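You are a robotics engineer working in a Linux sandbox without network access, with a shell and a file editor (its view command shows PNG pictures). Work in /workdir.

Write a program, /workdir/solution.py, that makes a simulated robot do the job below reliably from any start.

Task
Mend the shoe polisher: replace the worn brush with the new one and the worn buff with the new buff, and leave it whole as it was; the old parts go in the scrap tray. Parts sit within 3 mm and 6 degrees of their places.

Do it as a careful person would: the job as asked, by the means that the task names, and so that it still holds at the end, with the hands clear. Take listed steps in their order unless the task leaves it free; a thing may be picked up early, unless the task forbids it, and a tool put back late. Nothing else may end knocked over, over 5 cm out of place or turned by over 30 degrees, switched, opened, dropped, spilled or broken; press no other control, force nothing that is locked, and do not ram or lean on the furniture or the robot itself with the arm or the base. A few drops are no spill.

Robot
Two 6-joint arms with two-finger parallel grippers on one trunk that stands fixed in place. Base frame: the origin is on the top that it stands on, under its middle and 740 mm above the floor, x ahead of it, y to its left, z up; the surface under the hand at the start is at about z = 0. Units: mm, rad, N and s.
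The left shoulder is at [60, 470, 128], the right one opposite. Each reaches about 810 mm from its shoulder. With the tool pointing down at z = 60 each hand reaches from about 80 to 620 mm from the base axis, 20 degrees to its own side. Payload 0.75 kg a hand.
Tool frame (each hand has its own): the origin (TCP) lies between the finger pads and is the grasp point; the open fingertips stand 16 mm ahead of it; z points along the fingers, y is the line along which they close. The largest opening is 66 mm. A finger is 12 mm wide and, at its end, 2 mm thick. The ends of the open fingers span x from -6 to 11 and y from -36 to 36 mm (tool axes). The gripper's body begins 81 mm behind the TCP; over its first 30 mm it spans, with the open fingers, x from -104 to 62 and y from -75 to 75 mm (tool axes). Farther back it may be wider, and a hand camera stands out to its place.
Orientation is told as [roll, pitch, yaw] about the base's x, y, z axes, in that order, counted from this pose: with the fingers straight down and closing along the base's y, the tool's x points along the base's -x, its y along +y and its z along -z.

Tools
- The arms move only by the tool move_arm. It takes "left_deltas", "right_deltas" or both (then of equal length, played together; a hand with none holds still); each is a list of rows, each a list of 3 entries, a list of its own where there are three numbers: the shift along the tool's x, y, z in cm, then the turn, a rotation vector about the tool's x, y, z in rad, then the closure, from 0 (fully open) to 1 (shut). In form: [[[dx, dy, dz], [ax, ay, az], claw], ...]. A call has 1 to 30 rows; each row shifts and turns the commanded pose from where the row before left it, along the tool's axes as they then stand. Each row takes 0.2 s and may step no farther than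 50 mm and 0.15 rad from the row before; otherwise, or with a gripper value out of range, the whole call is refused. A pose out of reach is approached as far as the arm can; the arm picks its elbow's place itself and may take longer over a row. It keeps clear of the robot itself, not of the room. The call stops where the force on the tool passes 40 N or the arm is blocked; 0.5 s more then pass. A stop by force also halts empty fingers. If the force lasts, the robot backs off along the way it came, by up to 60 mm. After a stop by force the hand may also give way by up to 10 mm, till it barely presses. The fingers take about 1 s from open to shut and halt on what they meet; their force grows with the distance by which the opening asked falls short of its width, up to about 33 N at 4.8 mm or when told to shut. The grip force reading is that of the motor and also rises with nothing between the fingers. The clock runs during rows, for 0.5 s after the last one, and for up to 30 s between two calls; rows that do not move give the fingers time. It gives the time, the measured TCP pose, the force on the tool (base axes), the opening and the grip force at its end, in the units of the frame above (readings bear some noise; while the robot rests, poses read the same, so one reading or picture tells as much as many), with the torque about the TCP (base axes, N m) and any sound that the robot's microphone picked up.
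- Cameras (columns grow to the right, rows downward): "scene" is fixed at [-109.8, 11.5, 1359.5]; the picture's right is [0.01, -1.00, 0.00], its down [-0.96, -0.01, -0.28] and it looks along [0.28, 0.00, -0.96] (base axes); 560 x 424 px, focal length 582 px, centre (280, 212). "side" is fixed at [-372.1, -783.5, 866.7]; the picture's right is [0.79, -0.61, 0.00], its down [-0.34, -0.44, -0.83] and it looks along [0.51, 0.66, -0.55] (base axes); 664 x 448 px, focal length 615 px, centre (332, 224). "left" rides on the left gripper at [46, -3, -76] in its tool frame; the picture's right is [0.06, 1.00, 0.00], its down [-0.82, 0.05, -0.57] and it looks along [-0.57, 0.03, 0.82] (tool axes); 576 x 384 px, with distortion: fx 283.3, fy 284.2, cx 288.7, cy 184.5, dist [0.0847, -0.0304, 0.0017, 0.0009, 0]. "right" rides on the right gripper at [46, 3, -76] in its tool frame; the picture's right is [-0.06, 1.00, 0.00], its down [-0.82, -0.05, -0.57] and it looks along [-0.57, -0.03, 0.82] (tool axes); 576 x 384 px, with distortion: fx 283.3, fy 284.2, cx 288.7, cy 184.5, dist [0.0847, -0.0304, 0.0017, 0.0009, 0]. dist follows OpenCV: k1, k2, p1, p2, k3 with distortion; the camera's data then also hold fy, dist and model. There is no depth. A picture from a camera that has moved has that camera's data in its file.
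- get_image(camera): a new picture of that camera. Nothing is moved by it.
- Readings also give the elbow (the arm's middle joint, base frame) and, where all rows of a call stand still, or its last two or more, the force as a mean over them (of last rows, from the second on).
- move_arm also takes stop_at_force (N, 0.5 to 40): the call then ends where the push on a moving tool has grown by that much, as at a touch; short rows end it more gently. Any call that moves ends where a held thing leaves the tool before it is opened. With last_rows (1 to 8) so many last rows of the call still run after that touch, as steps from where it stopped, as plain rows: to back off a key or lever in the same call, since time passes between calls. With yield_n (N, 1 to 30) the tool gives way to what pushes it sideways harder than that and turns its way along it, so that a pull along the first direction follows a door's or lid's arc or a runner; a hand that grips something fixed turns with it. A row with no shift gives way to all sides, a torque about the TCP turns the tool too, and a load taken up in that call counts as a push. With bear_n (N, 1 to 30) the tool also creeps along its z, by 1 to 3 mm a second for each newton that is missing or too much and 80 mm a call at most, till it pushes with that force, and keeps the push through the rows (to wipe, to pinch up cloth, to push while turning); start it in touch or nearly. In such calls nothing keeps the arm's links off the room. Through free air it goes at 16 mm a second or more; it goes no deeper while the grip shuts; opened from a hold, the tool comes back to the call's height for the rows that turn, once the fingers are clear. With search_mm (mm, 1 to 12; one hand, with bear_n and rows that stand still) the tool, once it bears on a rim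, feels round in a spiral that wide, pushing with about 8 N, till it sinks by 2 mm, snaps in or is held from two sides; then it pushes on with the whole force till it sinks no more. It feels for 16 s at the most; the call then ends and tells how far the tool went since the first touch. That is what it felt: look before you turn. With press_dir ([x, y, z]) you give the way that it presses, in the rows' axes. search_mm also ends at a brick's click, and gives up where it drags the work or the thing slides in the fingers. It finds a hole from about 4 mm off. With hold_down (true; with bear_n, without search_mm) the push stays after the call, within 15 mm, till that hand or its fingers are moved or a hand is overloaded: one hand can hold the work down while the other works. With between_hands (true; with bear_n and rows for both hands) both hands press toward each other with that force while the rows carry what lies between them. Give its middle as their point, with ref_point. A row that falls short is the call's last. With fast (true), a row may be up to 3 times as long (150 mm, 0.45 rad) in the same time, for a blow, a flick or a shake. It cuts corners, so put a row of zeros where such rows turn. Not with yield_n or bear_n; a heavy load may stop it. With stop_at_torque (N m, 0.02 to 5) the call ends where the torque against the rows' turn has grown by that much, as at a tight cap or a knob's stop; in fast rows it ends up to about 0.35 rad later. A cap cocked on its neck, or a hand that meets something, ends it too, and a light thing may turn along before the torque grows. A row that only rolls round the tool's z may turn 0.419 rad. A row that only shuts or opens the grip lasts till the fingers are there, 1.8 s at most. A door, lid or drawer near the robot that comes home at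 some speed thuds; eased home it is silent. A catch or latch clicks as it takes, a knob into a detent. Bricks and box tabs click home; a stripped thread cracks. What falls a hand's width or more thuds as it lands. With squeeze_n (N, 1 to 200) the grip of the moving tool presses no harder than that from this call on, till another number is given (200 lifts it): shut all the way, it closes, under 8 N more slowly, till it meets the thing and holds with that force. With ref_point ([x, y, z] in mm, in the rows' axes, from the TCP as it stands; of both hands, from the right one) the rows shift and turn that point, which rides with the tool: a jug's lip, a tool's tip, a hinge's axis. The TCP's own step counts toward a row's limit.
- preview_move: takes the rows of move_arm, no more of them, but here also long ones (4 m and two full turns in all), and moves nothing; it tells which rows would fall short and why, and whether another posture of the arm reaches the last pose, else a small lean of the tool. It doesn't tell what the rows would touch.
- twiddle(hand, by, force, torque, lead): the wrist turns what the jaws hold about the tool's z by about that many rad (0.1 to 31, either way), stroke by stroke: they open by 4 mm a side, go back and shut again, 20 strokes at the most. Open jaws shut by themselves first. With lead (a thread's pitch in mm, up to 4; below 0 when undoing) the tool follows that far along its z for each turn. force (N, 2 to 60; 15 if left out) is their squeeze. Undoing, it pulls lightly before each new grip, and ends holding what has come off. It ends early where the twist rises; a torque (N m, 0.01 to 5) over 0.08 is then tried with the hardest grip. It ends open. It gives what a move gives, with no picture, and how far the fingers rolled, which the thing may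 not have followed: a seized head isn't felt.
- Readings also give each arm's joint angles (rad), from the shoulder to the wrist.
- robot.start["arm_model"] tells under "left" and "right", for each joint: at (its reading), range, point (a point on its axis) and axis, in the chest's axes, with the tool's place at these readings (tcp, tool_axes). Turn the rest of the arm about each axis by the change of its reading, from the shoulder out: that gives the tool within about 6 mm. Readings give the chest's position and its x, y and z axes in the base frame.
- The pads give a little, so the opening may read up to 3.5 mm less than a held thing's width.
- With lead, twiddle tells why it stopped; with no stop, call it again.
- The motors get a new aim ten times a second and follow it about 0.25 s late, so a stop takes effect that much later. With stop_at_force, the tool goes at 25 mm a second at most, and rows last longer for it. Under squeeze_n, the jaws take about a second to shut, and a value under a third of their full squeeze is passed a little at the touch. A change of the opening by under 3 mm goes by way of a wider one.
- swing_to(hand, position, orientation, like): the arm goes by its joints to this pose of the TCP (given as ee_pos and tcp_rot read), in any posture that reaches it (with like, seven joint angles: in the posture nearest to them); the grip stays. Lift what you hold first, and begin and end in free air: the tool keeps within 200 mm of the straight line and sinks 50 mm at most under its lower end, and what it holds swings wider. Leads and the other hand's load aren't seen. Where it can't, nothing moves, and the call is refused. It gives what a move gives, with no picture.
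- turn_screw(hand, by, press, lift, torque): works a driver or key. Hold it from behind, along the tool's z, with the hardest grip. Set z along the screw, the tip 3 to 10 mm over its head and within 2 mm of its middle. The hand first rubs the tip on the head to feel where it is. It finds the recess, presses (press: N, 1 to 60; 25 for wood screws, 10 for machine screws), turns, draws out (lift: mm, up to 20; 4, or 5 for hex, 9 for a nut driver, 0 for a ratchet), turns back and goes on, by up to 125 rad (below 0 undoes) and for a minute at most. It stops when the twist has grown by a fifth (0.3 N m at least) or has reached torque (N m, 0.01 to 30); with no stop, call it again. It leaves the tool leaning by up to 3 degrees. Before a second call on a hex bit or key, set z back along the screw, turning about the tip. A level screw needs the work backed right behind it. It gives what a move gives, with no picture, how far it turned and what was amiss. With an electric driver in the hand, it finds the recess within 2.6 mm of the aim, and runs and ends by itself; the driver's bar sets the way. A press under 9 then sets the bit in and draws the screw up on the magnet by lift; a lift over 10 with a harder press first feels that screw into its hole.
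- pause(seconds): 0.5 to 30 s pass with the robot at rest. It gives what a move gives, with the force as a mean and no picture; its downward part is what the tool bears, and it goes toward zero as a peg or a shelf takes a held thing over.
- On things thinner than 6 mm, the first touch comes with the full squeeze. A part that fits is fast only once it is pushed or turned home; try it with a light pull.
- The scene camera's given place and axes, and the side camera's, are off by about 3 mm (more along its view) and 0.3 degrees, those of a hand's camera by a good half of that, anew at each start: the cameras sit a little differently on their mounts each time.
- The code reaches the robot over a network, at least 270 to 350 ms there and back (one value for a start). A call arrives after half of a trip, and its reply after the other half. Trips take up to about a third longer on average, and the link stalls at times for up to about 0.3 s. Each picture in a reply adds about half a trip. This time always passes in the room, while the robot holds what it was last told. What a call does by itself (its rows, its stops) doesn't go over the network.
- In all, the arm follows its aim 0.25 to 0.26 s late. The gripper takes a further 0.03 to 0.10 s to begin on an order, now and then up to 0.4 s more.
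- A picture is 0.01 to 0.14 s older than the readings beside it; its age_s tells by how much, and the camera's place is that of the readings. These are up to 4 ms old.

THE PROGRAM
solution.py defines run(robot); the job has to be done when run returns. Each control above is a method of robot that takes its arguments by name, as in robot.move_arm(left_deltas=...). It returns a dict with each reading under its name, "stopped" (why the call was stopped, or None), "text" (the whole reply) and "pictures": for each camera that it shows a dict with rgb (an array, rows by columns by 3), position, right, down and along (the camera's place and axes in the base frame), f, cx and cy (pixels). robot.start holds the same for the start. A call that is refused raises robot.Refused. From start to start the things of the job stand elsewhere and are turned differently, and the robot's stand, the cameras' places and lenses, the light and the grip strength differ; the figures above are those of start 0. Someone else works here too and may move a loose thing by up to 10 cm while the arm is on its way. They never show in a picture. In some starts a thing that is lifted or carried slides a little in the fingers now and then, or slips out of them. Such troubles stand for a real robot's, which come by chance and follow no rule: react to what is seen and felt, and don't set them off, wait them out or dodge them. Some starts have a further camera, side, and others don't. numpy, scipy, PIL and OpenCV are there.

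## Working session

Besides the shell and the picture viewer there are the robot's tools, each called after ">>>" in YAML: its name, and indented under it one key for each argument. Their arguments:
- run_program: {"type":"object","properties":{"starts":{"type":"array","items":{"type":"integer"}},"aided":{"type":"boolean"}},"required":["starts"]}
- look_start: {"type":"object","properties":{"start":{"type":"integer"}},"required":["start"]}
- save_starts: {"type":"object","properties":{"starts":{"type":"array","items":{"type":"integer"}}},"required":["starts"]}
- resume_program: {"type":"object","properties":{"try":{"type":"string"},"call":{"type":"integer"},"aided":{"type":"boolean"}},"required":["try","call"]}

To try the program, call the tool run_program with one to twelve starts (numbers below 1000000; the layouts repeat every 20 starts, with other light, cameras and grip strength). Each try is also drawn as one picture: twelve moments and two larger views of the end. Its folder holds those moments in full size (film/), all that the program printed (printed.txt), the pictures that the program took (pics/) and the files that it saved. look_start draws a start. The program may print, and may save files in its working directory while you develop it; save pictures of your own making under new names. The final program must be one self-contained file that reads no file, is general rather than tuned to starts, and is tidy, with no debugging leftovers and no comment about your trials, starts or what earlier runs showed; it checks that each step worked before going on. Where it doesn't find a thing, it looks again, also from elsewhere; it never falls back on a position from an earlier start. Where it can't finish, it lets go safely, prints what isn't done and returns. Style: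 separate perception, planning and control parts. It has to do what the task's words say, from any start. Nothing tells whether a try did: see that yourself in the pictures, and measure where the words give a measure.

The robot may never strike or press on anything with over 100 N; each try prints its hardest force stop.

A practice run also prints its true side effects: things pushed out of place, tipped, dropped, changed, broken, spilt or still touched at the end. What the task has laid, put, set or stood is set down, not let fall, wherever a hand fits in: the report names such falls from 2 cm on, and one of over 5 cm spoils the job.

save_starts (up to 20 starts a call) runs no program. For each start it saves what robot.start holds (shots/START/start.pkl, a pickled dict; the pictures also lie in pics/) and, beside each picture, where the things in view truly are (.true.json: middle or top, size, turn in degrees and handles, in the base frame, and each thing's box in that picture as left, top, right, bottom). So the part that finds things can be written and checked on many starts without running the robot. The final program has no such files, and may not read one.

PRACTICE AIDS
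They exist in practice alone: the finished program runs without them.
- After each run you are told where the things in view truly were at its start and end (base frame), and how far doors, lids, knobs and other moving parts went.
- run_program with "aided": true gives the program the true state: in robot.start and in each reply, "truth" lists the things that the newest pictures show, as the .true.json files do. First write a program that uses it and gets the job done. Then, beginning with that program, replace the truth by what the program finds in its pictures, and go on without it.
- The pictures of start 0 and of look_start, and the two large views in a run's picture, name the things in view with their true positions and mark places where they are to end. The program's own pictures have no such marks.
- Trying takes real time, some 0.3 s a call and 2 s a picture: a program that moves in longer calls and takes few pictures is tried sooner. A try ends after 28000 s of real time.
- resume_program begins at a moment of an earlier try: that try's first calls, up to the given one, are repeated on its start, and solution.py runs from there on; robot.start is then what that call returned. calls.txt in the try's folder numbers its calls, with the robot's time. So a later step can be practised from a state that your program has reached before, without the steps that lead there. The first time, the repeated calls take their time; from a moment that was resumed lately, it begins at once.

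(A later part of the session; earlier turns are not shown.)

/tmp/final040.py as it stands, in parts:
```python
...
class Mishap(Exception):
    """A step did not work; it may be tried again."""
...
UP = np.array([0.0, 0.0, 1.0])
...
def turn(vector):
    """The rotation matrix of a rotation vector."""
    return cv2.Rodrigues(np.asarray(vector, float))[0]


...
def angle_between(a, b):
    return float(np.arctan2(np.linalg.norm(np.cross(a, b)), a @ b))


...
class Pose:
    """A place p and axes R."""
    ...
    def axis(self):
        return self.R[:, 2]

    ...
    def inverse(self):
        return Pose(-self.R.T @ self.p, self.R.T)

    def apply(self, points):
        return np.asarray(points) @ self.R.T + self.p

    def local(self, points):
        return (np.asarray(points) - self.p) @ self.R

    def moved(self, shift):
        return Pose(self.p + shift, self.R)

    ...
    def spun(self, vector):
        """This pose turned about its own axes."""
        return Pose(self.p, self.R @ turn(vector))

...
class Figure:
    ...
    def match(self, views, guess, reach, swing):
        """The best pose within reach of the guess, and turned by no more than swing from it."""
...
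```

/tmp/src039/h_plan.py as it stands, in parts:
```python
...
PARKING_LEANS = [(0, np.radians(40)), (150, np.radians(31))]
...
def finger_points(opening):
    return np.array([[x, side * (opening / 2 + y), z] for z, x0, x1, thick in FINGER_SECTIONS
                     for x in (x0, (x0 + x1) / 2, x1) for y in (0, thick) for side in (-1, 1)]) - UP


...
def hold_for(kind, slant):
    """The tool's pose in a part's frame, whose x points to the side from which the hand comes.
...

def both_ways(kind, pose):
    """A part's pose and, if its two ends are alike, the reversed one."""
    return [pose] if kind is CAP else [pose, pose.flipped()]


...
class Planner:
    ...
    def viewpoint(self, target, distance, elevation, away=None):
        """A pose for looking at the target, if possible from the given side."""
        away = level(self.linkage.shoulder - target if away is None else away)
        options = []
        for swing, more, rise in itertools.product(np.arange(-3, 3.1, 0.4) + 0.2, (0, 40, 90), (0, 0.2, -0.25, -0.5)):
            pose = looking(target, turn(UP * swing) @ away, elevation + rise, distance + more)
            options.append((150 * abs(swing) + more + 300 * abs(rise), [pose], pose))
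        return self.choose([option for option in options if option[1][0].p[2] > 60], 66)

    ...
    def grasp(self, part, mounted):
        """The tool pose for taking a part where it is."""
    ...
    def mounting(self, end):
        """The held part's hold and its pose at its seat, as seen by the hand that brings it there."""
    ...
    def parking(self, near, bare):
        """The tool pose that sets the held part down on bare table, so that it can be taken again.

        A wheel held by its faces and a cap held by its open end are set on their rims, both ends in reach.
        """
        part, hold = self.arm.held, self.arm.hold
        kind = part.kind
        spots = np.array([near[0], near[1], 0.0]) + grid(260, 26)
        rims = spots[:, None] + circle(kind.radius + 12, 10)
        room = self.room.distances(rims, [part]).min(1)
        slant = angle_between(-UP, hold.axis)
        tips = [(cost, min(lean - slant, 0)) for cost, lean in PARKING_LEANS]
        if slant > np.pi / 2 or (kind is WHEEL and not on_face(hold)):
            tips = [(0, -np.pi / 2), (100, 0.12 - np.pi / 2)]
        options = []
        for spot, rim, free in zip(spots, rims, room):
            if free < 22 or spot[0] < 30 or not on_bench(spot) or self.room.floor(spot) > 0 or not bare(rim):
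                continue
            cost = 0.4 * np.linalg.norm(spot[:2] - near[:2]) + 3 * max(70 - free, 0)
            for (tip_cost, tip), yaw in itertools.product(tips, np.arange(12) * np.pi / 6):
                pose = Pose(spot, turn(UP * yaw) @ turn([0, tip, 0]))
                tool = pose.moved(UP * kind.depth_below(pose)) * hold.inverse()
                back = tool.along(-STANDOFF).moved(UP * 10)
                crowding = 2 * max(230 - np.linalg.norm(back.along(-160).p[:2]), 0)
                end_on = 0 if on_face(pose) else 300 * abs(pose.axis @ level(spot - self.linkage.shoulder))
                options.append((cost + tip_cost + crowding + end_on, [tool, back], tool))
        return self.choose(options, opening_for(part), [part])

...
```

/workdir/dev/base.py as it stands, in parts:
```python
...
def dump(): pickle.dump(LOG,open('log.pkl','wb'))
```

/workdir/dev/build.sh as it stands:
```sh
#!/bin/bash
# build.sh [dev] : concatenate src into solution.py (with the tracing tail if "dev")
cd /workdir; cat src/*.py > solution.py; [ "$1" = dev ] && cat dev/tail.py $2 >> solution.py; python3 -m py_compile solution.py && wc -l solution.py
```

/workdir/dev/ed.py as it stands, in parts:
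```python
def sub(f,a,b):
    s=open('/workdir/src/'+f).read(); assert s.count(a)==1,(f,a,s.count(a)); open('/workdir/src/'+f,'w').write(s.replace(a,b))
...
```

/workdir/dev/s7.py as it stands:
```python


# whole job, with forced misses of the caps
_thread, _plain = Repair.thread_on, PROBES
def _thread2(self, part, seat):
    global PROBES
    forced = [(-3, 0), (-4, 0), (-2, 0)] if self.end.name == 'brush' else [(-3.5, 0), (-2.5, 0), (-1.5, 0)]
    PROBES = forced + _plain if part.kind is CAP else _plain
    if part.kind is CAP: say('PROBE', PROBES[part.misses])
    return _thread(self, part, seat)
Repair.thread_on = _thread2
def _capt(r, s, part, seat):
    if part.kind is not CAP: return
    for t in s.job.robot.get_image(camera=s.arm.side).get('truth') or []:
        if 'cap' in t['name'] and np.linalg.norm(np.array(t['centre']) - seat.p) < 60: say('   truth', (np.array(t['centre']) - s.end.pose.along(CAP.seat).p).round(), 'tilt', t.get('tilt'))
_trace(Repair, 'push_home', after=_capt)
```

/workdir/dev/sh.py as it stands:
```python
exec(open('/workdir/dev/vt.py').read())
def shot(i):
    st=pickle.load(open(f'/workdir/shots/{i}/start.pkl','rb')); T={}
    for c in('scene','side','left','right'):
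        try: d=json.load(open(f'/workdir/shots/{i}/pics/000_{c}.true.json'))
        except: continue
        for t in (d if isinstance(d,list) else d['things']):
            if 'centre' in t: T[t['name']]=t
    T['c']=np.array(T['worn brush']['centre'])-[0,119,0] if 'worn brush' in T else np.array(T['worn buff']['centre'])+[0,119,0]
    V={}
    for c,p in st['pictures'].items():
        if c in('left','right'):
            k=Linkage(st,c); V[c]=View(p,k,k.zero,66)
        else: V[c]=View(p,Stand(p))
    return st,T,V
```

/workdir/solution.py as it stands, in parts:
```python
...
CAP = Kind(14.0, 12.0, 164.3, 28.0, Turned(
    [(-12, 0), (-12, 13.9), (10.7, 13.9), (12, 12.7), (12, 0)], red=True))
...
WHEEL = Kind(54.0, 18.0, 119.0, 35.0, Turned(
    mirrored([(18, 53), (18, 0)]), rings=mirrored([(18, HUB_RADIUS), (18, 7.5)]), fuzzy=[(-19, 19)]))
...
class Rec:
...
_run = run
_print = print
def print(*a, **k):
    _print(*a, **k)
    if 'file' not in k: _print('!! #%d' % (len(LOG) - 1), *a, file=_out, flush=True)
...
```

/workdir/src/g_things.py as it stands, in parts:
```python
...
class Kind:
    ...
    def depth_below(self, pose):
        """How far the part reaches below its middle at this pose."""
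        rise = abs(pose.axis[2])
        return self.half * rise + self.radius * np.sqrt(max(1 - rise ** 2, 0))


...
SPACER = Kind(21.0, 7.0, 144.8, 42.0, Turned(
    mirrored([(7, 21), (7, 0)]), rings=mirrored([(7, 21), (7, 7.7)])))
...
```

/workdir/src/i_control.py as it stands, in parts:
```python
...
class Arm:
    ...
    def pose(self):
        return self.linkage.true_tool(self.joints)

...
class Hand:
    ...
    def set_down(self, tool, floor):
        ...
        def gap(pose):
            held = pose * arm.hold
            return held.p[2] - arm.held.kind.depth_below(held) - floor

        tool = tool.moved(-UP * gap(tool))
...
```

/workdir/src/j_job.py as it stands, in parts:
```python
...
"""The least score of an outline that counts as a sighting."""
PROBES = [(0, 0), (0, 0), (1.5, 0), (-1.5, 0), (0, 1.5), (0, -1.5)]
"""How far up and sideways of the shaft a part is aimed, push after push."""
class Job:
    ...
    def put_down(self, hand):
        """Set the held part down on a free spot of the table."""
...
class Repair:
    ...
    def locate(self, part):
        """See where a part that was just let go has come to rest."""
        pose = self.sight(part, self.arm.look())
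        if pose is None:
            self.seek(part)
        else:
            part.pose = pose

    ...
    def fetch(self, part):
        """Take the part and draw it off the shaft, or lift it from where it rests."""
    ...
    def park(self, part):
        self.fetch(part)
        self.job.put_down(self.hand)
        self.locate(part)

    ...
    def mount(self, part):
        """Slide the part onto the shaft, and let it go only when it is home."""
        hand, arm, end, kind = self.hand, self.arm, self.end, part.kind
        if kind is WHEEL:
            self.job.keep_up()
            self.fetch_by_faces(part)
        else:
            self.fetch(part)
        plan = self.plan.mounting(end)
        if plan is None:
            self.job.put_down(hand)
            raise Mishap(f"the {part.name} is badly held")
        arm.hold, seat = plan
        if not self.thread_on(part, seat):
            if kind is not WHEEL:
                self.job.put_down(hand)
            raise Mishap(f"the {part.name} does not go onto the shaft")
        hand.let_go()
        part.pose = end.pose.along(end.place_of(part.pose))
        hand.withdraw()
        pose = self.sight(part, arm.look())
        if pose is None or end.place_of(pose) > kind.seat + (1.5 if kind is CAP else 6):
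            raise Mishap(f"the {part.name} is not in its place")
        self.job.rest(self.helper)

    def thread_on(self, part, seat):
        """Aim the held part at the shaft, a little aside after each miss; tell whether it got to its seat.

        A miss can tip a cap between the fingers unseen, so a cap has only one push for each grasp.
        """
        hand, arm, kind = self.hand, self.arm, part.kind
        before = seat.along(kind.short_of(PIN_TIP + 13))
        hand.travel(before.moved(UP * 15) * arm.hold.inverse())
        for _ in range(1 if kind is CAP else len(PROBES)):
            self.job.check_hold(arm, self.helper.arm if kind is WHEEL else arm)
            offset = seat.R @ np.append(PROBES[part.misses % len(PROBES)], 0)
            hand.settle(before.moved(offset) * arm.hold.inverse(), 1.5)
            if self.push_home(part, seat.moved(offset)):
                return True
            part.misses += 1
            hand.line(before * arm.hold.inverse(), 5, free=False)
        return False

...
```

View /workdir/v/a.png

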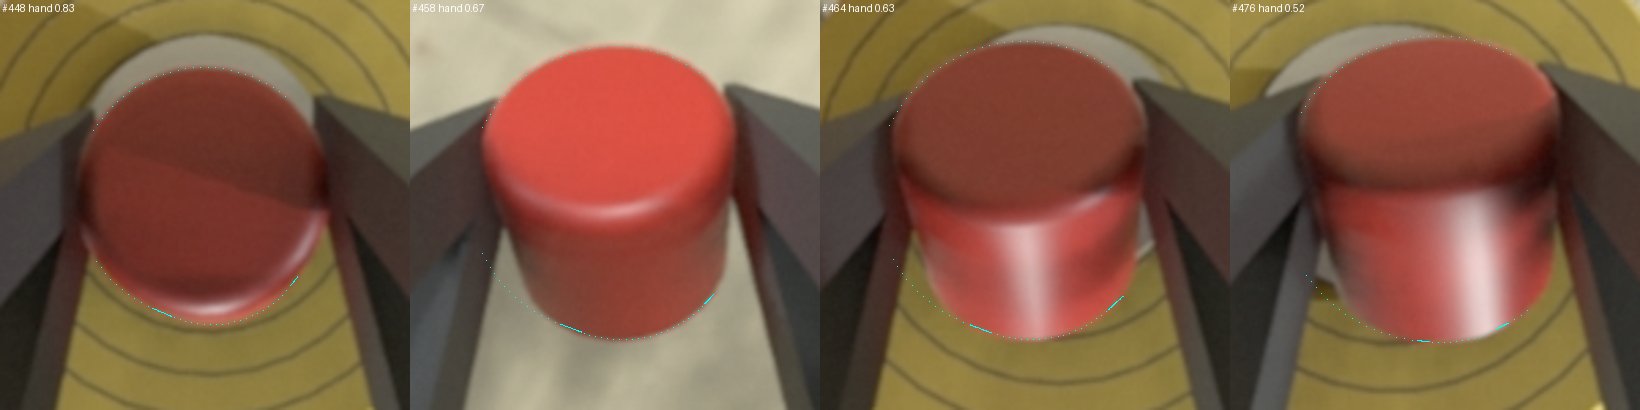

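```bash
cd /workdir && mkdir -p /tmp/inhand && cat > dev/grab.py <<'EOF'
# grab.py RUN : replay a run with its own solution and pickle the arguments of find_in_hand
import sys,pickle,os
run=sys.argv[1]; os.makedirs('/tmp/scratch/'+run,exist_ok=True); os.chdir('/tmp/scratch/'+run)
exec(compile(open(f'/workdir/runs/{run}/solution.py').read(),'sol','exec'))
class Stop(BaseException): pass
class Replay:
    Refused=type('Refused',(Exception,),{})
    def __init__(s,run):
        s.L=pickle.load(open(f'/workdir/runs/{run}/log.pkl','rb')); s.start=s.L[0][2]; s.i=0
    def __getattr__(s,n):
        def f(**kw):
            if s.i>=len(s.L)-1: raise Stop()
            s.i+=1; m,k,r=s.L[s.i]
            if m!=n: print('diverged at',s.i,m,n); raise Stop()
            return r
        return f
GOT=[]; _fih=find_in_hand
def find_in_hand(view,kind,expected,screens=()):
    r=_fih(view,kind,expected,screens)
    if kind is not WHEEL: GOT.append(pickle.dumps((view.call,view,'cap' if kind is CAP else 'spacer',expected,screens,r)))
    return r
name=sys.argv[1]
try: _run(Rec(Replay(name)))
except Stop: pass
pickle.dump(GOT,open(f'/tmp/inhand/{name}.pkl','wb')); _print(name,len(GOT))
EOF
ls runs | grep -E '^04[1-7]_' | tr '\n' ' '; (ls runs | grep -E '^04[67]_' | OMP_NUM_THREADS=1 timeout 560 xargs -P2 -n1 python3 dev/grab.py 2>&1 | grep -v "^Trying\|^Not done\|not yet clear" | tail -20)
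```

```text
041_start444211 042_start444211 043_start444211 044_start444211 045_start13 045_start18 045_start444211 045_start7 046_start13 046_start18 046_start444211 046_start7 047_start11 047_start4 047_start444211 047_start9 046_start18 16
046_start13 16
046_start444211 15
046_start7 16
047_start11 20
047_start444211 16
047_start4 25
047_start9 18
```

```bash
cd /workdir && cat > dev/t8.py <<'EOF'
exec(open('/workdir/dev/vt.py').read())
D=[]
for f in sorted(glob.glob('/tmp/inhand/*.pkl')):
    for b in pickle.load(open(f,'rb')):
        D.append((os.path.basename(f)[:-4],)+pickle.loads(b))
print(len(D))
def truth_of(view,kind,expected):
    best=None
    for t in view.truth or []:
        if kind in t['name']:
            d=np.linalg.norm(np.array(t['centre'])-expected.p)
            if d<40 and (best is None or d<best[0]): best=(d,t)
    return best and best[1]
if __name__=='__main__':
    for run,call,view,kind,expected,screens,r in D:
        t=truth_of(view,kind,expected)
        et=np.degrees(np.arccos(expected.axis[2])); ft=np.degrees(np.arccos(r.pose.axis[2]))
        if t and kind=='cap': print(run,call,kind,'exp %.0f fit %.0f truth %s'%(et,ft,t.get('tilt')),'score %.2f'%r.score,expected.local(r.pose.p).round(1),expected.local(np.array(t['centre'])).round(1))
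EOF
python3 dev/t8.py | awk '{ if ($9=="None" ) t=0; else t=$9; d=$5-t; if (d>8||d<-8) print }'
```

```text
046_start13 165 cap exp 1 fit 1 truth 12 score 0.86 [-1.2 -1.1 -1.2] [ 4.4 -2.4  0. ]
046_start444211 181 cap exp 1 fit 22 truth 56 score 0.63 [ 1.1 -0.3 11.7] [-4.5  0.2 10.4]
047_start11 212 cap exp 1 fit 20 truth 28 score 0.79 [-1.4 -1.5  4.1] [-7.  -0.8  2.4]
047_start4 241 cap exp 1 fit 16 truth 17 score 0.74 [-0.1 -0.3  5.2] [1.8 1.1 5.5]
047_start4 458 cap exp 1 fit 2 truth 30 score 0.67 [ 1.8  1.  11.9] [-2.8 -4.4  2.3]
047_start4 464 cap exp 90 fit 90 truth 119 score 0.63 [ 1.3 -0.5  0.9] [-3.3  1.6 -7.2]
047_start4 476 cap exp 90 fit 90 truth 124 score 0.52 [2.2 0.1 3.2] [-4.9  2.  -5.5]
047_start4 484 cap exp 90 fit 90 truth 158 score 0.18 [ 0.7 -0.2  2.1] [-2.6  1.5 -6.1]
047_start4 490 cap exp 90 fit 90 truth 147 score 0.18 [0.8 0.2 0.2] [-4.9  2.2 -6.2]
047_start4 498 cap exp 90 fit 90 truth 153 score 0.17 [ 0.8 -0.4  0.9] [-1.1  1.6 -6. ]
047_start4 506 cap exp 90 fit 90 truth 148 score 0.17 [0.8 0.1 0.6] [-4.3  1.7 -6.2]
047_start444211 169 cap exp 1 fit 16 truth 28 score 0.81 [1.1 0.  6.9] [-5.1  0.5  3.2]
047_start444211 194 cap exp 1 fit 4 truth 17 score 0.80 [-2.   1.2 -3.9] [-4.4 -0.5  1.2]
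047_start444211 359 cap exp 1 fit 1 truth 18 score 0.72 [-1.2 -0.1 -1.4] [-1.9  2.   2.7]
047_start444211 393 cap exp 1 fit 23 truth 41 score 0.76 [0.1 0.7 9.8] [-4.9  0.4  5.5]
```

```bash
cd /workdir && cat > dev/t9.py <<'EOF'
__name__='x'
exec(open('/workdir/dev/t8.py').read().replace("if __name__=='__main__'","if 0").replace("D=[]\n","D=[]\nimport __main__\n"))
def multi(view,kind,expected,screens,tips):
    out=[]
    for tip in tips:
        prior=expected.spun([0,tip,0])
        guesses=[prior.moved(view.pose.axis*d) for d in (0,-4,4,-8,8)]
        slack=[3,0.8,3,0.02,0.02,0.01] if tip==0 else [6,0.8,6,0.02,0.12,0.01]
        out.append(locate([view],kind.body,guesses,10,slack,None,screens,prior))
    return out
tips=(0,-0.9,-0.6,-0.3,0.3,0.6,0.9)
R=[]
for run,call,view,kind,expected,screens,r in D:
    t=truth_of(view,kind,expected)
    if not t: continue
    K=CAP if kind=='cap' else SPACER
    t0=time.time(); fits=multi(view,K,expected,screens,tips)
    tilt=lambda p: np.degrees(np.arccos(p.axis[2]))
    tt=t.get('tilt') or 0
    R.append((run,call,kind,tilt(expected),tt,tilt(r.pose),r.score,[(f.score,tilt(f.pose),expected.local(f.pose.p)) for f in fits]))
pickle.dump(R,open('/tmp/inhand_R.pkl','wb')); print('t',time.time()-t0)
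for run,call,kind,et,tt,ft,sc,fs in R:
    b=max(fs[1:],key=lambda f:f[0])
    if abs(et-tt)>8 and kind=='cap' or b[0]>fs[0][0]+0.03: print(run,call,kind,'exp %.0f truth %.0f old %.0f (%.2f) |'%(et,tt,ft,sc),' '.join('%.2f/%.0f'%f[:2] for f in fs),b[2].round(1))
EOF
python3 dev/t9.py
```

```text
142
t 0.8669862747192383
046_start13 165 cap exp 1 truth 12 old 1 (0.86) | 0.86/1 0.59/50 0.57/35 0.87/10 0.85/9 0.59/34 0.57/49 [ 0.1 -1.1 -0.2]
046_start13 193 cap exp 0 truth 1 old 1 (0.82) | 0.82/1 0.57/48 0.59/35 0.54/10 0.86/17 0.85/20 0.66/54 [-1.6 -0.7 -1.9]
046_start18 388 cap exp 1 truth 2 old 2 (0.75) | 0.68/2 0.54/45 0.59/28 0.65/11 0.80/18 0.81/22 0.47/60 [-3.4  0.5 -1.1]
046_start444211 181 cap exp 1 truth 56 old 22 (0.63) | 0.28/1 0.89/55 0.75/50 0.44/23 0.62/25 0.66/40 0.66/47 [ 0.9 -0.2  8.5]
046_start7 191 cap exp 1 truth 2 old 5 (0.87) | 0.64/2 0.35/47 0.58/35 0.53/8 0.80/22 0.79/22 0.63/64 [-4.4  1.3 -0.9]
047_start11 187 cap exp 1 truth 9 old 0 (0.86) | 0.86/0 0.37/47 0.61/32 0.87/8 0.84/10 0.58/29 0.65/51 [-1.3 -1.2 -2.8]
047_start11 212 cap exp 1 truth 28 old 20 (0.79) | 0.64/1 0.74/41 0.78/33 0.79/22 0.60/12 0.50/39 0.60/53 [-1.6 -1.4  3.1]
047_start4 212 cap exp 1 truth 4 old 4 (0.82) | 0.69/2 0.58/44 0.66/36 0.60/4 0.83/20 0.83/21 0.62/61 [-5.3 -0.4 -2.6]
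047_start4 241 cap exp 1 truth 17 old 16 (0.74) | 0.68/1 0.60/42 0.67/30 0.74/17 0.67/10 0.48/39 0.61/58 [-0.1 -0.3  4.9]
047_start4 458 cap exp 1 truth 30 old 2 (0.67) | 0.67/2 0.68/38 0.74/33 0.74/23 0.63/14 0.46/37 0.49/52 [-2.1  0.3  1.1]
047_start4 464 cap exp 90 truth 119 old 90 (0.63) | 0.63/90 0.66/129 0.78/121 0.73/106 0.59/73 0.55/68 0.47/41 [ -2.8  -1.1 -10. ]
047_start4 476 cap exp 90 truth 124 old 90 (0.52) | 0.52/90 0.67/126 0.71/122 0.54/107 0.51/74 0.42/62 0.49/48 [-2.2 -0.3 -7.5]
047_start4 484 cap exp 90 truth 158 old 90 (0.18) | 0.18/90 0.28/147 0.15/126 0.13/107 0.18/73 0.17/55 0.18/38 [-2.9 -1.6  5.7]
047_start4 490 cap exp 90 truth 147 old 90 (0.18) | 0.18/90 0.29/136 0.18/121 0.16/105 0.18/75 0.20/59 0.22/44 [-3.2 -0.1  1.5]
047_start4 498 cap exp 90 truth 153 old 90 (0.17) | 0.17/90 0.29/145 0.14/124 0.12/107 0.16/73 0.16/58 0.16/40 [-2.9 -1.4  5.6]
047_start4 506 cap exp 90 truth 148 old 90 (0.17) | 0.17/90 0.24/136 0.16/121 0.14/106 0.17/75 0.16/60 0.22/45 [-3.2 -0.1  1. ]
047_start444211 169 cap exp 1 truth 28 old 16 (0.81) | 0.65/1 0.73/41 0.77/33 0.81/20 0.63/13 0.53/38 0.60/53 [0.9 0.1 5.2]
047_start444211 194 cap exp 1 truth 17 old 4 (0.80) | 0.73/1 0.39/49 0.57/28 0.59/16 0.52/13 0.43/39 0.50/55 [-0.1  1.1 -0.4]
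047_start444211 359 cap exp 1 truth 18 old 1 (0.72) | 0.72/1 0.55/44 0.61/30 0.70/18 0.71/9 0.52/32 0.53/52 [-2.4 -0.2 -0.5]
047_start444211 393 cap exp 1 truth 41 old 23 (0.76) | 0.41/1 0.85/44 0.85/40 0.77/25 0.53/24 0.54/38 0.60/55 [-1.   0.5  5. ]
047_start9 244 cap exp 1 truth 4 old 5 (0.84) | 0.60/0 0.33/52 0.30/29 0.42/13 0.78/19 0.74/20 0.41/51 [-4.2  1.  -4.1]
047_start9 427 cap exp 0 truth 5 old 5 (0.70) | 0.65/1 0.39/44 0.61/29 0.67/14 0.68/20 0.42/32 0.53/59 [-3.   0.7 -3.1]
```

```bash
cd /workdir && cat > dev/t10.py <<'EOF'
import glob,re,numpy as np
np.set_printoptions(precision=2,suppress=True,linewidth=200)
rows={}
for f in sorted(glob.glob('/workdir/runs/0[1-4]*/trace.txt')):
    run=f.split('/')[-2]; n=int(run[:3])
    if n<17 or n>40: continue
    cur=None; last=''
    for l in open(f):
        m=re.match(r'#\d+ (\w+) (.*)',l)
        if m: cur=(m[1],m[2].strip())
        m=re.match(r'\s+pushed (True|False) \[(.*?)\]',l)
        if m and cur: rows.setdefault(cur[1].split()[-1] if 'new' not in cur[1] else 'wheel',[]).append((run,m[1]=='True',np.array(m[2].split(),float),cur[1]))
for k,v in rows.items():
    ok=np.array([r[2] for r in v if r[1]]); print(k,len(v),'ok',len(ok),'mean',ok.mean(0),'sd',ok.std(0))
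    for r in v:
        if not r[1] or (k=='cap' and np.abs(r[2][:2]).max()>2.5): print('   ',r)
EOF
python3 dev/t10.py | cut -c1-150
```

```text
wheel 79 ok 73 mean [ 0.12 -0.06  0.59] sd [0.73 0.82 0.81]
    ('017_start23', False, array([-2.6,  1.1, 16.3]), 'new brush')
    ('017_start25', False, array([ 0.5,  1. , 24.1]), 'new brush')
    ('017_start30', False, array([-1.3,  5.9, 66.6]), 'new brush')
    ('017_start31', False, array([-1.7,  1.7, 24.1]), 'new brush')
    ('021_start7', False, array([ 1. ,  1.2, 34.4]), 'new brush')
    ('027_start9', False, array([-1.1,  1.2, 63.3]), 'new brush')
spacer 74 ok 71 mean [-0.08 -0.07 -0.56] sd [0.44 0.51 0.53]
    ('017_start31', False, array([-1.5, -0.8, 11.2]), 'brush spacer')
    ('017_start36', False, array([-0.9,  0.7, 10.7]), 'brush spacer')
    ('025_start8', False, array([ 0.1,  0.7, 10.5]), 'brush spacer')
cap 67 ok 61 mean [-0.28 -0.06 -0.93] sd [0.48 0.58 0.68]
    ('017_start31', False, array([-0.4, -0.5, 11.4]), 'buff cap')
    ('021_start7', False, array([-4.5, -2. , 13.2]), 'brush cap')
    ('021_start7', False, array([-4.1, -1.8, 14.8]), 'brush cap')
    ('021_start7', False, array([-5.1, -1.6, 14.2]), 'brush cap')
    ('021_start7', False, array([-3.8,  0.1, 14.6]), 'brush cap')
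    ('027_start9', False, array([-0.2,  0.7, 10.8]), 'brush cap')
```

```bash
cd /workdir && for f in runs/04[1-7]*/trace.txt; do awk -v r=$(basename $(dirname $f)) '/^PROBE/{p=$2 $3} /pushed/{ if(p!=""){ o=$2; rest=$0; sub(/.*pushed [A-Za-z]+ /,"",rest); sub(/ sag.*/,"",rest); getline t; n=split(t,a," "); print p, o, rest, (t ~ /truth/ ? "tilt " a[n] : ""), r; p=""} }' $f; done | sort -t'(' -k2,2g | awk '{print}' | cut -c1-100 | grep -v "047_start4$"; 
```

```text
(-4.5,0) False [-2.  -1.1 13.9] tilt 91 045_start13
(-4,0) False [-0.1  1.4 12.3] tilt 96 046_start18
(-4,0) False [-1.6  2.3 11.5] tilt 96 047_start9
(-4,0) False [-2.1  2.3 12.2] tilt 95 046_start7
(-4,0) False [-2.4  1.4 10.9] tilt 101 046_start13
(-4,0) False [-4.1  0.8 10.1] tilt 104 047_start444211
(-4,0) False [-5.2  0.2  7.9] tilt 117 047_start11
(-4,0) False [-9.1  2.4 -5.5] tilt 143 046_start444211
(-3.5,0) False [-0.9  0.6  1.5] tilt 114 047_start444211
(-3.5,0) False [-1.3  0.1 12.8] tilt 90 047_start11
(-3.5,0) False [-1.5 -1.3 13.4] tilt 90 047_start9
(-3,0) False [ 0.1 -0.2 10.6] tilt 96 046_start444211
(-3,0) False [-2.  -0.7 13.4] tilt 89 046_start13
(-3,0) False [-2.3  0.  12.2] tilt 99 047_start11
(-3,0) False [-2.3  0.4 12.2] tilt 94 047_start9
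(-3,0) False [-2.7 -2.  11.6] tilt 93 046_start7
(-3,0) False [-4.   0.6 12.5] tilt 91 046_start18
(-3,0) False [-4.4  1.5  7. ] tilt 116 047_start444211
(-2.5,0) False [-0.7 -1.1 12. ] tilt 95 047_start11
(-2.5,0) False [-2.3 -1.4 13. ] tilt 95 047_start9
(-2.5,0) False [-4.3 -0.   0.5] tilt 130 047_start444211
(-2,0) False [-0.4  0.4 12.1] tilt 94 047_start11
(-2,0) False [-1.6  3.5 13.5] tilt 93 047_start9
(-2,0) True [-0.4  0.1 -5. ] tilt 91 047_start444211
(-1.5,0) False [-2.6 -2.5 11.9] tilt 94 047_start11
(-1.5,0) True [ 0.8 -0.8 -0.1] tilt 90 047_start9
(-1.5,0) True [-0.  -0.2 -3.8] tilt 92 047_start444211
(0,0) True [ 0.5  1.2 -1.8] tilt 90 047_start9
(0,0) True [ 1.   0.4 -0.4] tilt 90 046_start18
(0,0) True [-0.  -0.2 -1.4] tilt 91 046_start13
(0,0) True [-0.  -0.7 -0.8] tilt 91 046_start7
(0,0) True [-0.1 -0.  -2. ] tilt 91 046_start7
(0,0) True [-0.1 -0.6 -1.2] tilt 90 047_start11
(0,0) True [-0.2 -0.9 -1.8] tilt 92 046_start444211
(0,0) True [-0.3  0.2 -0.5] tilt 91 047_start11
(0,0) True [-0.6 -0.1 -1.4] tilt 90 046_start18
(0,0) True [-1.2  1.  -1.2] tilt 91 046_start13
(0,3.2) False [-2.2 -2.7 13. ] tilt 89 045_start7
(0,3.2) False [-3.3 -1.  13.4] tilt 96 045_start18
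(0,3.2) True [-1.3 -2.7 -0.4] tilt 91 045_start13
(0,4) False [-0.9 -3.4  9.8] tilt 91 046_start7
(0,4) False [-2.1 -0.5 12.4] tilt 94 046_start13
(0,4) False [-2.3 -0.7 11.5] tilt 95 046_start18
(0,4) False [-3.1 -1.1 11.9] tilt 96 046_start444211
(2.5,0) True [-3.3  0.4  0. ] tilt 90 045_start13
(4,0) False [-1.1  1.4 13.2] tilt 90 046_start18
(4,0) False [-1.3 -0.1 13. ] tilt 90 046_start13
(4,0) False [-2.9  2.7 14.1] tilt 90 046_start7
(4,0) True [-4.7  0.5 -1.4] tilt 90 046_start444211
```

```bash
cd /workdir && cp -r src /tmp/src047 && cat dev/ed.py && python3 - <<'EOF'
import sys; sys.path.insert(0,'dev')
from ed import *
sub('h_plan.py','''def both_ways(kind, pose):''','''def bottom(tool, hold, kind):
    """The height of the lowest point of a held part, or of the fingers if it has slid back between them."""
    held = tool * hold
    return min(held.p[2] - kind.depth_below(held), tool.apply(finger_points(kind.width))[:, 2].min())


def both_ways(kind, pose):''')
sub('h_plan.py','''        options = []
        for spot, rim, free in zip(spots, rims, room):''','''        heights = {tip: -bottom(Pose(0 * UP, turn([0, tip, 0])) * hold.inverse(), hold, kind) for _, tip in tips}
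        options = []
        for spot, rim, free in zip(spots, rims, room):''')
sub('h_plan.py','''                pose = Pose(spot, turn(UP * yaw) @ turn([0, tip, 0]))
                tool = pose.moved(UP * kind.depth_below(pose)) * hold.inverse()
''','''                pose = Pose(spot + UP * heights[tip], turn(UP * yaw) @ turn([0, tip, 0]))
                tool = pose * hold.inverse()
''')
sub('i_control.py','''            held = pose * arm.hold
            return held.p[2] - arm.held.kind.depth_below(held) - floor
''','''            return bottom(pose, arm.hold, arm.held.kind) - floor
''')
sub('j_job.py','''        else:
            self.fetch(part)
        plan = self.plan.mounting(end)''','''        else:
            if arm.held is part:  # what went wrong may have tipped it between the fingers
                self.park(part)
            self.fetch(part)
        plan = self.plan.mounting(end)''')
sub('j_job.py','''            if kind is not WHEEL:
                self.job.put_down(hand)
            raise Mishap(f"the {part.name} does not go onto the shaft")''','''            raise Mishap(f"the {part.name} does not go onto the shaft")''')
sub('j_job.py','''        A miss can tip a cap between the fingers unseen, so a cap has only one push for each grasp.
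''','''        A cap is aimed a little high, since the hand sinks as it pushes.  A miss can tip a cap
        between the fingers unseen, so it has only one push for each grasp.
''')
sub('j_job.py','''            offset = seat.R @ np.append(PROBES[part.misses % len(PROBES)], 0)
''','''            offset = seat.R @ np.append(PROBES[part.misses % len(PROBES)], 0) + UP * 0.7 * (kind is CAP)
''')
sub('j_job.py','''PROBES = [(0, 0), (0, 0), (1.5, 0), (-1.5, 0), (0, 1.5), (0, -1.5)]''','''PROBES = [(0, 0), (0, 0), (1.5, 0), (0, 1.5), (0, -1.5), (-1.5, 0)]''')
EOF
cat > /tmp/t.py <<'EOF'
exec(open('/workdir/dev/vt.py').read())
for kind,name in ((CAP,'cap'),(SPACER,'spacer')):
    for sl in (20,30,40,60,70):
        hold=hold_for(kind,np.radians(sl)).inverse(); slant=angle_between(-UP,hold.axis)
        for c,lean in PARKING_LEANS:
            tip=min(lean-slant,0); pose=Pose(0*UP,turn([0,tip,0])); tool=pose*hold.inverse()
            print(name,sl,round(np.degrees(tip)),'part %.1f fingers %.1f'%(-kind.depth_below(pose),tool.apply(finger_points(kind.width))[:,2].min()))
EOF
python3 /tmp/t.py; grep -n "FINGER_SECTIONS" -A3 src/h_plan.py | head -12
```

```text
def sub(f,a,b):
    s=open('/workdir/src/'+f).read(); assert s.count(a)==1,(f,a,s.count(a)); open('/workdir/src/'+f,'w').write(s.replace(a,b))
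def between(f,a,b,new):
    s=open('/workdir/src/'+f).read(); assert s.count(a)==1,(f,a,s.count(a)); i=s.index(a); j=s.index(b,i+1) if b else len(s)
    open('/workdir/src/'+f,'w').write(s[:i]+new+s[j:])
cap 20 0 part -12.0 fingers -9.8
cap 20 0 part -12.0 fingers -9.8
cap 30 0 part -12.0 fingers -9.5
cap 30 0 part -12.0 fingers -9.5
cap 40 0 part -12.0 fingers -9.2
cap 40 -9 part -14.0 fingers -9.7
cap 60 -20 part -16.1 fingers -9.4
cap 60 -29 part -17.3 fingers -9.4
cap 70 -30 part -17.4 fingers -9.1
cap 70 -39 part -18.1 fingers -8.7
spacer 20 0 part -7.0 fingers -4.8
spacer 20 0 part -7.0 fingers -4.8
spacer 30 0 part -7.0 fingers -4.5
spacer 30 0 part -7.0 fingers -4.5
spacer 40 0 part -7.0 fingers -4.2
spacer 40 -9 part -10.2 fingers -4.8
spacer 60 -20 part -13.8 fingers -4.7
spacer 60 -29 part -16.3 fingers -5.0
spacer 70 -30 part -16.6 fingers -4.7
spacer 70 -39 part -18.7 fingers -4.8
101:    return np.array([[x, side * (opening / 2 + y), z] for z, x0, x1, thick in FINGER_SECTIONS
102-                     for x in (x0, (x0 + x1) / 2, x1) for y in (0, thick) for side in (-1, 1)]) - UP
103-
104-
```

```bash
cd /workdir && sed -i 's/forced = .*/forced = [(-3.7, 0), (-3.2, 0), (-2.7, 0)] if self.end.name == "brush" else [(-3.5, 0), (-2.7, 0), (-2.2, 0)]/' dev/s7.py && cat dev/mockall.sh && (timeout 560 bash dev/mockall.sh 2>&1 | tail -25)
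```

```text
cd /workdir; export OMP_NUM_THREADS=1 OPENBLAS_NUM_THREADS=1
(timeout 560 python3 dev/mock.py 0 1 2 3 4 5 6 7 8 9 > v/m1.txt 2>&1 &  timeout 560 python3 dev/mock.py 10 11 12 13 14 15 16 17 18 19 > v/m2.txt 2>&1; wait); cat v/m1.txt v/m2.txt | uniq -c | cut -c7- | sed 's/array//g'
1    196 calls 1135 rows 19s cap@40,156 a[ 6 -3] q[-0.9  0.9 -1. ] | spa@93,257 a[6 0] q[-0.7  1.1 -0.7] | bru@405,6 a[ 0 -7] q[0.8 0.8 0.3]
1 layout 14 [285.  25.] [([398., 375.]), ([ 323., -285.])] survey [9, 9]
9 Trying again: the brush cap is not in its place.
1   FAILED the brush cap could not be handled
1    200 calls 1101 rows 18s cap@155,230 a[-6 -3] q[0.7 1.1 0.8] | spa@40,177 a[ 6 -3] q[-0.9  1.  -0.9] | bru@416,143 a[ 1 -7] q[1.  0.8 0. ]
1 layout 15 [285. -25.] [([363., 271.]), ([ 279., -252.])] survey [9, 9]
9 Trying again: the brush cap is not in its place.
1   FAILED the brush cap could not be handled
1    198 calls 1080 rows 19s cap@169,154 a[ 6 -3] q[-1.1  0.7 -1.2] | spa@65,229 a[6 0] q[-0.7  1.2 -0.7] | bru@438,12 a[ 1 -8] q[1.1 0.7 0.1]
1 layout 16 [285.  25.] [([398., 387.]), ([ 311., -206.])] survey [9, 9]
9 Trying again: the brush cap is not in its place.
1   FAILED the brush cap could not be handled
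1    200 calls 1113 rows 20s cap@154,230 a[-6 -3] q[0.7 1.1 0.8] | spa@40,177 a[ 6 -3] q[-0.9  1.  -0.9] | bru@454,106 a[ 0 -7] q[0.9 1.  0.1]
1 layout 17 [285. -25.] [([501., 280.]), ([ 304., -309.])] survey [9, 9]
9 Trying again: the brush cap is not in its place.
1   FAILED the brush cap could not be handled
1    196 calls 1029 rows 20s cap@155,180 a[-6 -3] q[0.8 1.1 0.9] | spa@255,233 a[-3 -6] q[0.9 1.  0.9] | bru@455,56 a[ 0 -7] q[0.8 0.9 0.2]
1 layout 18 [235. -75.] [([258., 146.]), ([ 295., -421.])] survey [8, 9]
9 Trying again: the brush cap is not in its place.
1   FAILED the brush cap could not be handled
1    205 calls 1182 rows 20s cap@40,156 a[ 6 -3] q[-0.9  0.9 -1. ] | spa@93,257 a[6 0] q[-0.7  1.1 -0.7] | bru@405,6 a[ 0 -7] q[0.8 0.8 0.3]
1 layout 19 [285. -75.] [([346., 264.]), ([ 307., -325.])] survey [8, 9]
9 Trying again: the brush cap is not in its place.
1   FAILED the brush cap could not be handled
1    197 calls 1064 rows 21s cap@129,130 a[-6 -3] q[0.8 1.  1. ] | spa@169,230 a[6 0] q[-0.9  1.  -0.9] | bru@438,-30 a[ 2 -8] q[1.  0.6 0.3]
```

```bash
cd /workdir && grep -n "snap\|heard" dev/mock*.py; sed -n 1,70p dev/mock.py; diff -r /tmp/src047 src
```

```text
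dev/mock.py:16:        s.w[n]=w; r={'stopped':None,'heard':'snap','left_contact_force':[0,0,0],'right_contact_force':[0,0,0]}
# kinematic mock: planning on all layouts with perfect perception
exec(open('/workdir/dev/sh.py').read())
class Mock:
    Refused=type('Refused',(Exception,),{})
    def __init__(s,st):
        s.start=st; s.k={n:Linkage(st,n) for n in('left','right')}; s.q={n:s.k[n].zero.copy() for n in s.k}; s.w={n:66. for n in s.k}
        s.cmd={n:s.k[n].unfold(s.q[n])[0] for n in s.k}; s.job=None; s.rows=0; s.calls=0; s.path=[]
    def move_arm(s,left_deltas=None,right_deltas=None,**kw):
        n='left' if left_deltas else 'right'; s.calls+=1
        for d,a,c in left_deltas or right_deltas:
            p=s.cmd[n]; s.cmd[n]=Pose(p.p+p.R@np.array(d)*10,p.R@turn(a)); s.q[n]=s.k[n].solve(s.cmd[n],s.q[n]); s.rows+=1
            s.path.append((n,s.q[n].copy()))
        w=66*(1-c)
        if c==1:
            part=min(s.job.room.parts,key=lambda t:np.linalg.norm(t.pose.p-s.cmd[n].p)-(0 if t is not s.job.hands[n=='right'].arm.held else 999)-(43 if t.kind is WHEEL else 0)+(99 if t.kind is WHEEL and abs(t.pose.local(s.cmd[n].p)[2])>10 else 0)); w=part.kind.width-1
        s.w[n]=w; r={'stopped':None,'heard':'snap','left_contact_force':[0,0,0],'right_contact_force':[0,0,0]}
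        for m in s.k:
            t=s.k[m].unfold(s.q[m])[0]; q=np.zeros(7); q[s.k[m].moving]=s.q[m]
            r.update({m+'_ee_pos':t.p,m+'_tcp_rot':Rotation.from_matrix(t.R@TOOL_DOWN).as_euler('xyz'),m+'_joint angles':q,m+'_grip_width':s.w[m]})
        return r
Arm.look=lambda s:None
Job.keep_up=lambda s:None
Job.look_from=lambda s,n:s.overview
Repair.sight=lambda s,part,view:part.pose
Job.check_hold=lambda s,*a:True
Repair.watch_hold=lambda s:True
PLAY=PLAY*0
def setup(i,edit=None):
    st,T,V=shot(i); r=Mock(st); job=Job(r); r.job=job; room=job.room

    job.overview=V['scene']
    room.polisher=Pose(T['c'],frame([0,1,0]))
    tr=T.get('scrap tray',{'centre':T['c']*[1,1,0]+[170,0,15],'yaw':-90}); room.tray=Pose(tr['centre'],frame(heading(np.radians(tr['yaw']))))
    new={n:Part('new '+n,WHEEL,None,WHEEL_FIGURES[c]) for n,c in(('brush','brown'),('buff','yellow'))}
    for p in new.values(): place_in_cradle(p,Pose(T[p.name]['centre'],frame(heading(np.radians(T[p.name]['yaw']+90)))))
    if edit: edit(room,new)
    job.set_up_ends(['brush','buff'],new)
    c=T['c']; room.note_clutter(np.array([[c[0]+253+0.54*z,c[1]+y,z] for z in range(20,266,20) for y in range(-190,191,20)]))
    for h in job.hands: job.rest(h)
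    job.is_bare=lambda pts: bool(np.all(pts[:,1]<c[1]+470) and np.all(pts[:,0]<c[0]+240))
    return job,r
notes=[]
_sd=Hand.set_down
def sd(s,tool,floor):
    e=s.arm.pose.p-tool.p
    notes.append(("SLANT " if np.hypot(*e[:2])>20 else "")+"%s@%d,%d a%s q%s"%(s.arm.held.name.split()[-1][:3],tool.p[0],tool.p[1],(tool.axis[:2]*10).round().astype(int),s.arm.joints[3:].round(1))); return _sd(s,tool,floor)
Hand.set_down=sd
if __name__=='__main__':
  for i in (map(int,sys.argv[1:]) if sys.argv[1:] else range(20)):
    t=time.time(); job,r=setup(i); notes.clear(); print('layout',i,job.room.polisher.p[:2],[e.new.pose.p[:2].round() for e in job.ends],'survey',[len(h.plan.survey_poses(e.pose)) for h,e in zip(job.hands,job.ends)])
    try:
        for e in job.ends: Repair(job,e).do()
    except (Failure,Mishap) as e: print('  FAILED',e)
    print('  ',r.calls,'calls',r.rows,'rows %.0fs'%(time.time()-t),' | '.join(notes),flush=True)
diff -r /tmp/src047/h_plan.py src/h_plan.py
148a149,154
> def bottom(tool, hold, kind):
>     """The height of the lowest point of a held part, or of the fingers if it has slid back between them."""
>     held = tool * hold
>     return min(held.p[2] - kind.depth_below(held), tool.apply(finger_points(kind.width))[:, 2].min())
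> 
> 
416a423
>         heights = {tip: -bottom(Pose(0 * UP, turn([0, tip, 0])) * hold.inverse(), hold, kind) for _, tip in tips}
423,424c430,431
<                 pose = Pose(spot, turn(UP * yaw) @ turn([0, tip, 0]))
<                 tool = pose.moved(UP * kind.depth_below(pose)) * hold.inverse()
---
>                 pose = Pose(spot + UP * heights[tip], turn(UP * yaw) @ turn([0, tip, 0]))
>                 tool = pose * hold.inverse()
diff -r /tmp/src047/i_control.py src/i_control.py
218,219c218
<             held = pose * arm.hold
<             return held.p[2] - arm.held.kind.depth_below(held) - floor
---
>             return bottom(pose, arm.hold, arm.held.kind) - floor
diff -r /tmp/src047/j_job.py src/j_job.py
8c8
< PROBES = [(0, 0), (0, 0), (1.5, 0), (-1.5, 0), (0, 1.5), (0, -1.5)]
---
> PROBES = [(0, 0), (0, 0), (1.5, 0), (0, 1.5), (0, -1.5), (-1.5, 0)]
430a431,432
>             if arm.held is part:  # what went wrong may have tipped it between the fingers
>                 self.park(part)
438,439d439
<             if kind is not WHEEL:
<                 self.job.put_down(hand)
452c452,453
<         A miss can tip a cap between the fingers unseen, so a cap has only one push for each grasp.
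---
>         A cap is aimed a little high, since the hand sinks as it pushes.  A miss can tip a cap
>         between the fingers unseen, so it has only one push for each grasp.
459c460
<             offset = seat.R @ np.append(PROBES[part.misses % len(PROBES)], 0)
---
>             offset = seat.R @ np.append(PROBES[part.misses % len(PROBES)], 0) + UP * 0.7 * (kind is CAP)
```

```bash
cd /workdir && python3 - <<'EOF'
s=open('dev/mock.py').read()
s=s.replace("""        s.w[n]=w; r={'stopped':None,'heard':'snap',""","""        arm=s.job.hands[n=='right'].arm; P=s.job.room.polisher
        home=arm.held is not None and arm.held.kind is CAP and abs(P.local((s.cmd[n]*arm.hold).p)[2])<CAP.seat+0.5
        s.w[n]=w; r={'stopped':None,'heard':'snap' if home else '',""")
open('dev/mock.py','w').write(s)
EOF
timeout 575 bash dev/mockall.sh 2>&1 | cut -c1-110 | grep -v "survey" | tail -30
```

```text
1    173 calls 1233 rows 21s cap@92,226 a[6 0] q[-0.7  1.1 -0.7] | spa@205,309 a[-3 -6] q[0.8 1.1 0.8] | bru@4
1    173 calls 1238 rows 26s cap@155,230 a[-6 -3] q[0.7 1.1 0.8] | spa@40,177 a[ 6 -3] q[-0.9  1.  -0.9] | bru
1    171 calls 1202 rows 28s cap@119,180 a[ 6 -3] q[-1.1  0.8 -1. ] | spa@205,285 a[-3 -6] q[0.8 1.  0.8] | br
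1    177 calls 1378 rows 23s cap@41,156 a[ 6 -3] q[-0.9  0.9 -1. ] | spa@67,256 a[6 0] q[-0.6  1.2 -0.7] | bru
1    174 calls 1232 rows 24s cap@92,226 a[6 0] q[-0.7  1.1 -0.7] | spa@205,283 a[-3 -6] q[0.8 1.  0.8] | bru@3
1    177 calls 1328 rows 23s cap@92,226 a[6 0] q[-0.7  1.1 -0.7] | spa@42,151 a[ 6 -3] q[-0.9  0.9 -1. ] | bru
1    174 calls 1299 rows 25s cap@155,180 a[-6 -3] q[0.8 1.1 0.9] | spa@39,228 a[6 0] q[-0.6  1.2 -0.7] | bru@4
1    184 calls 1330 rows 22s cap@142,178 a[ 6 -3] q[-1.1  0.7 -1.1] | spa@39,226 a[6 0] q[-0.6  1.2 -0.7] | br
1    176 calls 1281 rows 23s cap@92,227 a[6 0] q[-0.7  1.1 -0.7] | spa@42,151 a[ 6 -3] q[-0.9  0.9 -1. ] | bru
1    175 calls 1263 rows 27s cap@154,80 a[-6 -3] q[0.8 1.1 1.1] | spa@101,183 a[-6 -3] q[0.9 1.  0.9] | bru@45
1    180 calls 1409 rows 35s cap@64,158 a[ 6 -3] q[-1.   0.9 -1. ] | spa@143,259 a[6 0] q[-0.8  1.  -0.8] | SL
1    184 calls 1358 rows 21s cap@68,226 a[6 0] q[-0.7  1.2 -0.7] | spa@44,151 a[ 6 -3] q[-0.9  0.9 -1. ] | bru
1    175 calls 1258 rows 27s cap@155,80 a[-6 -3] q[0.8 1.1 1.1] | spa@255,133 a[-3 -6] q[0.9 0.9 1.1] | bru@45
1    176 calls 1327 rows 22s cap@40,156 a[ 6 -3] q[-0.9  0.9 -1. ] | spa@93,257 a[6 0] q[-0.7  1.1 -0.7] | bru
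1    175 calls 1272 rows 23s cap@155,230 a[-6 -3] q[0.7 1.1 0.8] | spa@40,177 a[ 6 -3] q[-0.9  1.  -0.9] | bru
1    184 calls 1340 rows 25s cap@169,154 a[ 6 -3] q[-1.1  0.7 -1.2] | spa@65,229 a[6 0] q[-0.7  1.2 -0.7] | br
1    186 calls 1331 rows 22s cap@154,230 a[-6 -3] q[0.7 1.1 0.8] | spa@40,177 a[ 6 -3] q[-0.9  1.  -0.9] | bru
1    173 calls 1216 rows 24s cap@155,180 a[-6 -3] q[0.8 1.1 0.9] | spa@255,233 a[-3 -6] q[0.9 1.  0.9] | bru@4
1    185 calls 1370 rows 23s cap@40,156 a[ 6 -3] q[-0.9  0.9 -1. ] | spa@93,257 a[6 0] q[-0.7  1.1 -0.7] | bru
1    187 calls 1347 rows 26s cap@129,130 a[-6 -3] q[0.8 1.  1. ] | spa@169,230 a[6 0] q[-0.9  1.  -0.9] | bru@
```

```bash
cd /workdir && grep -c FAILED v/m1.txt v/m2.txt; bash dev/build.sh dev dev/s7.py; awk 'length>120' src/*.py | wc -l
```

```text
v/m1.txt:0
v/m2.txt:0
2324 solution.py
0
```

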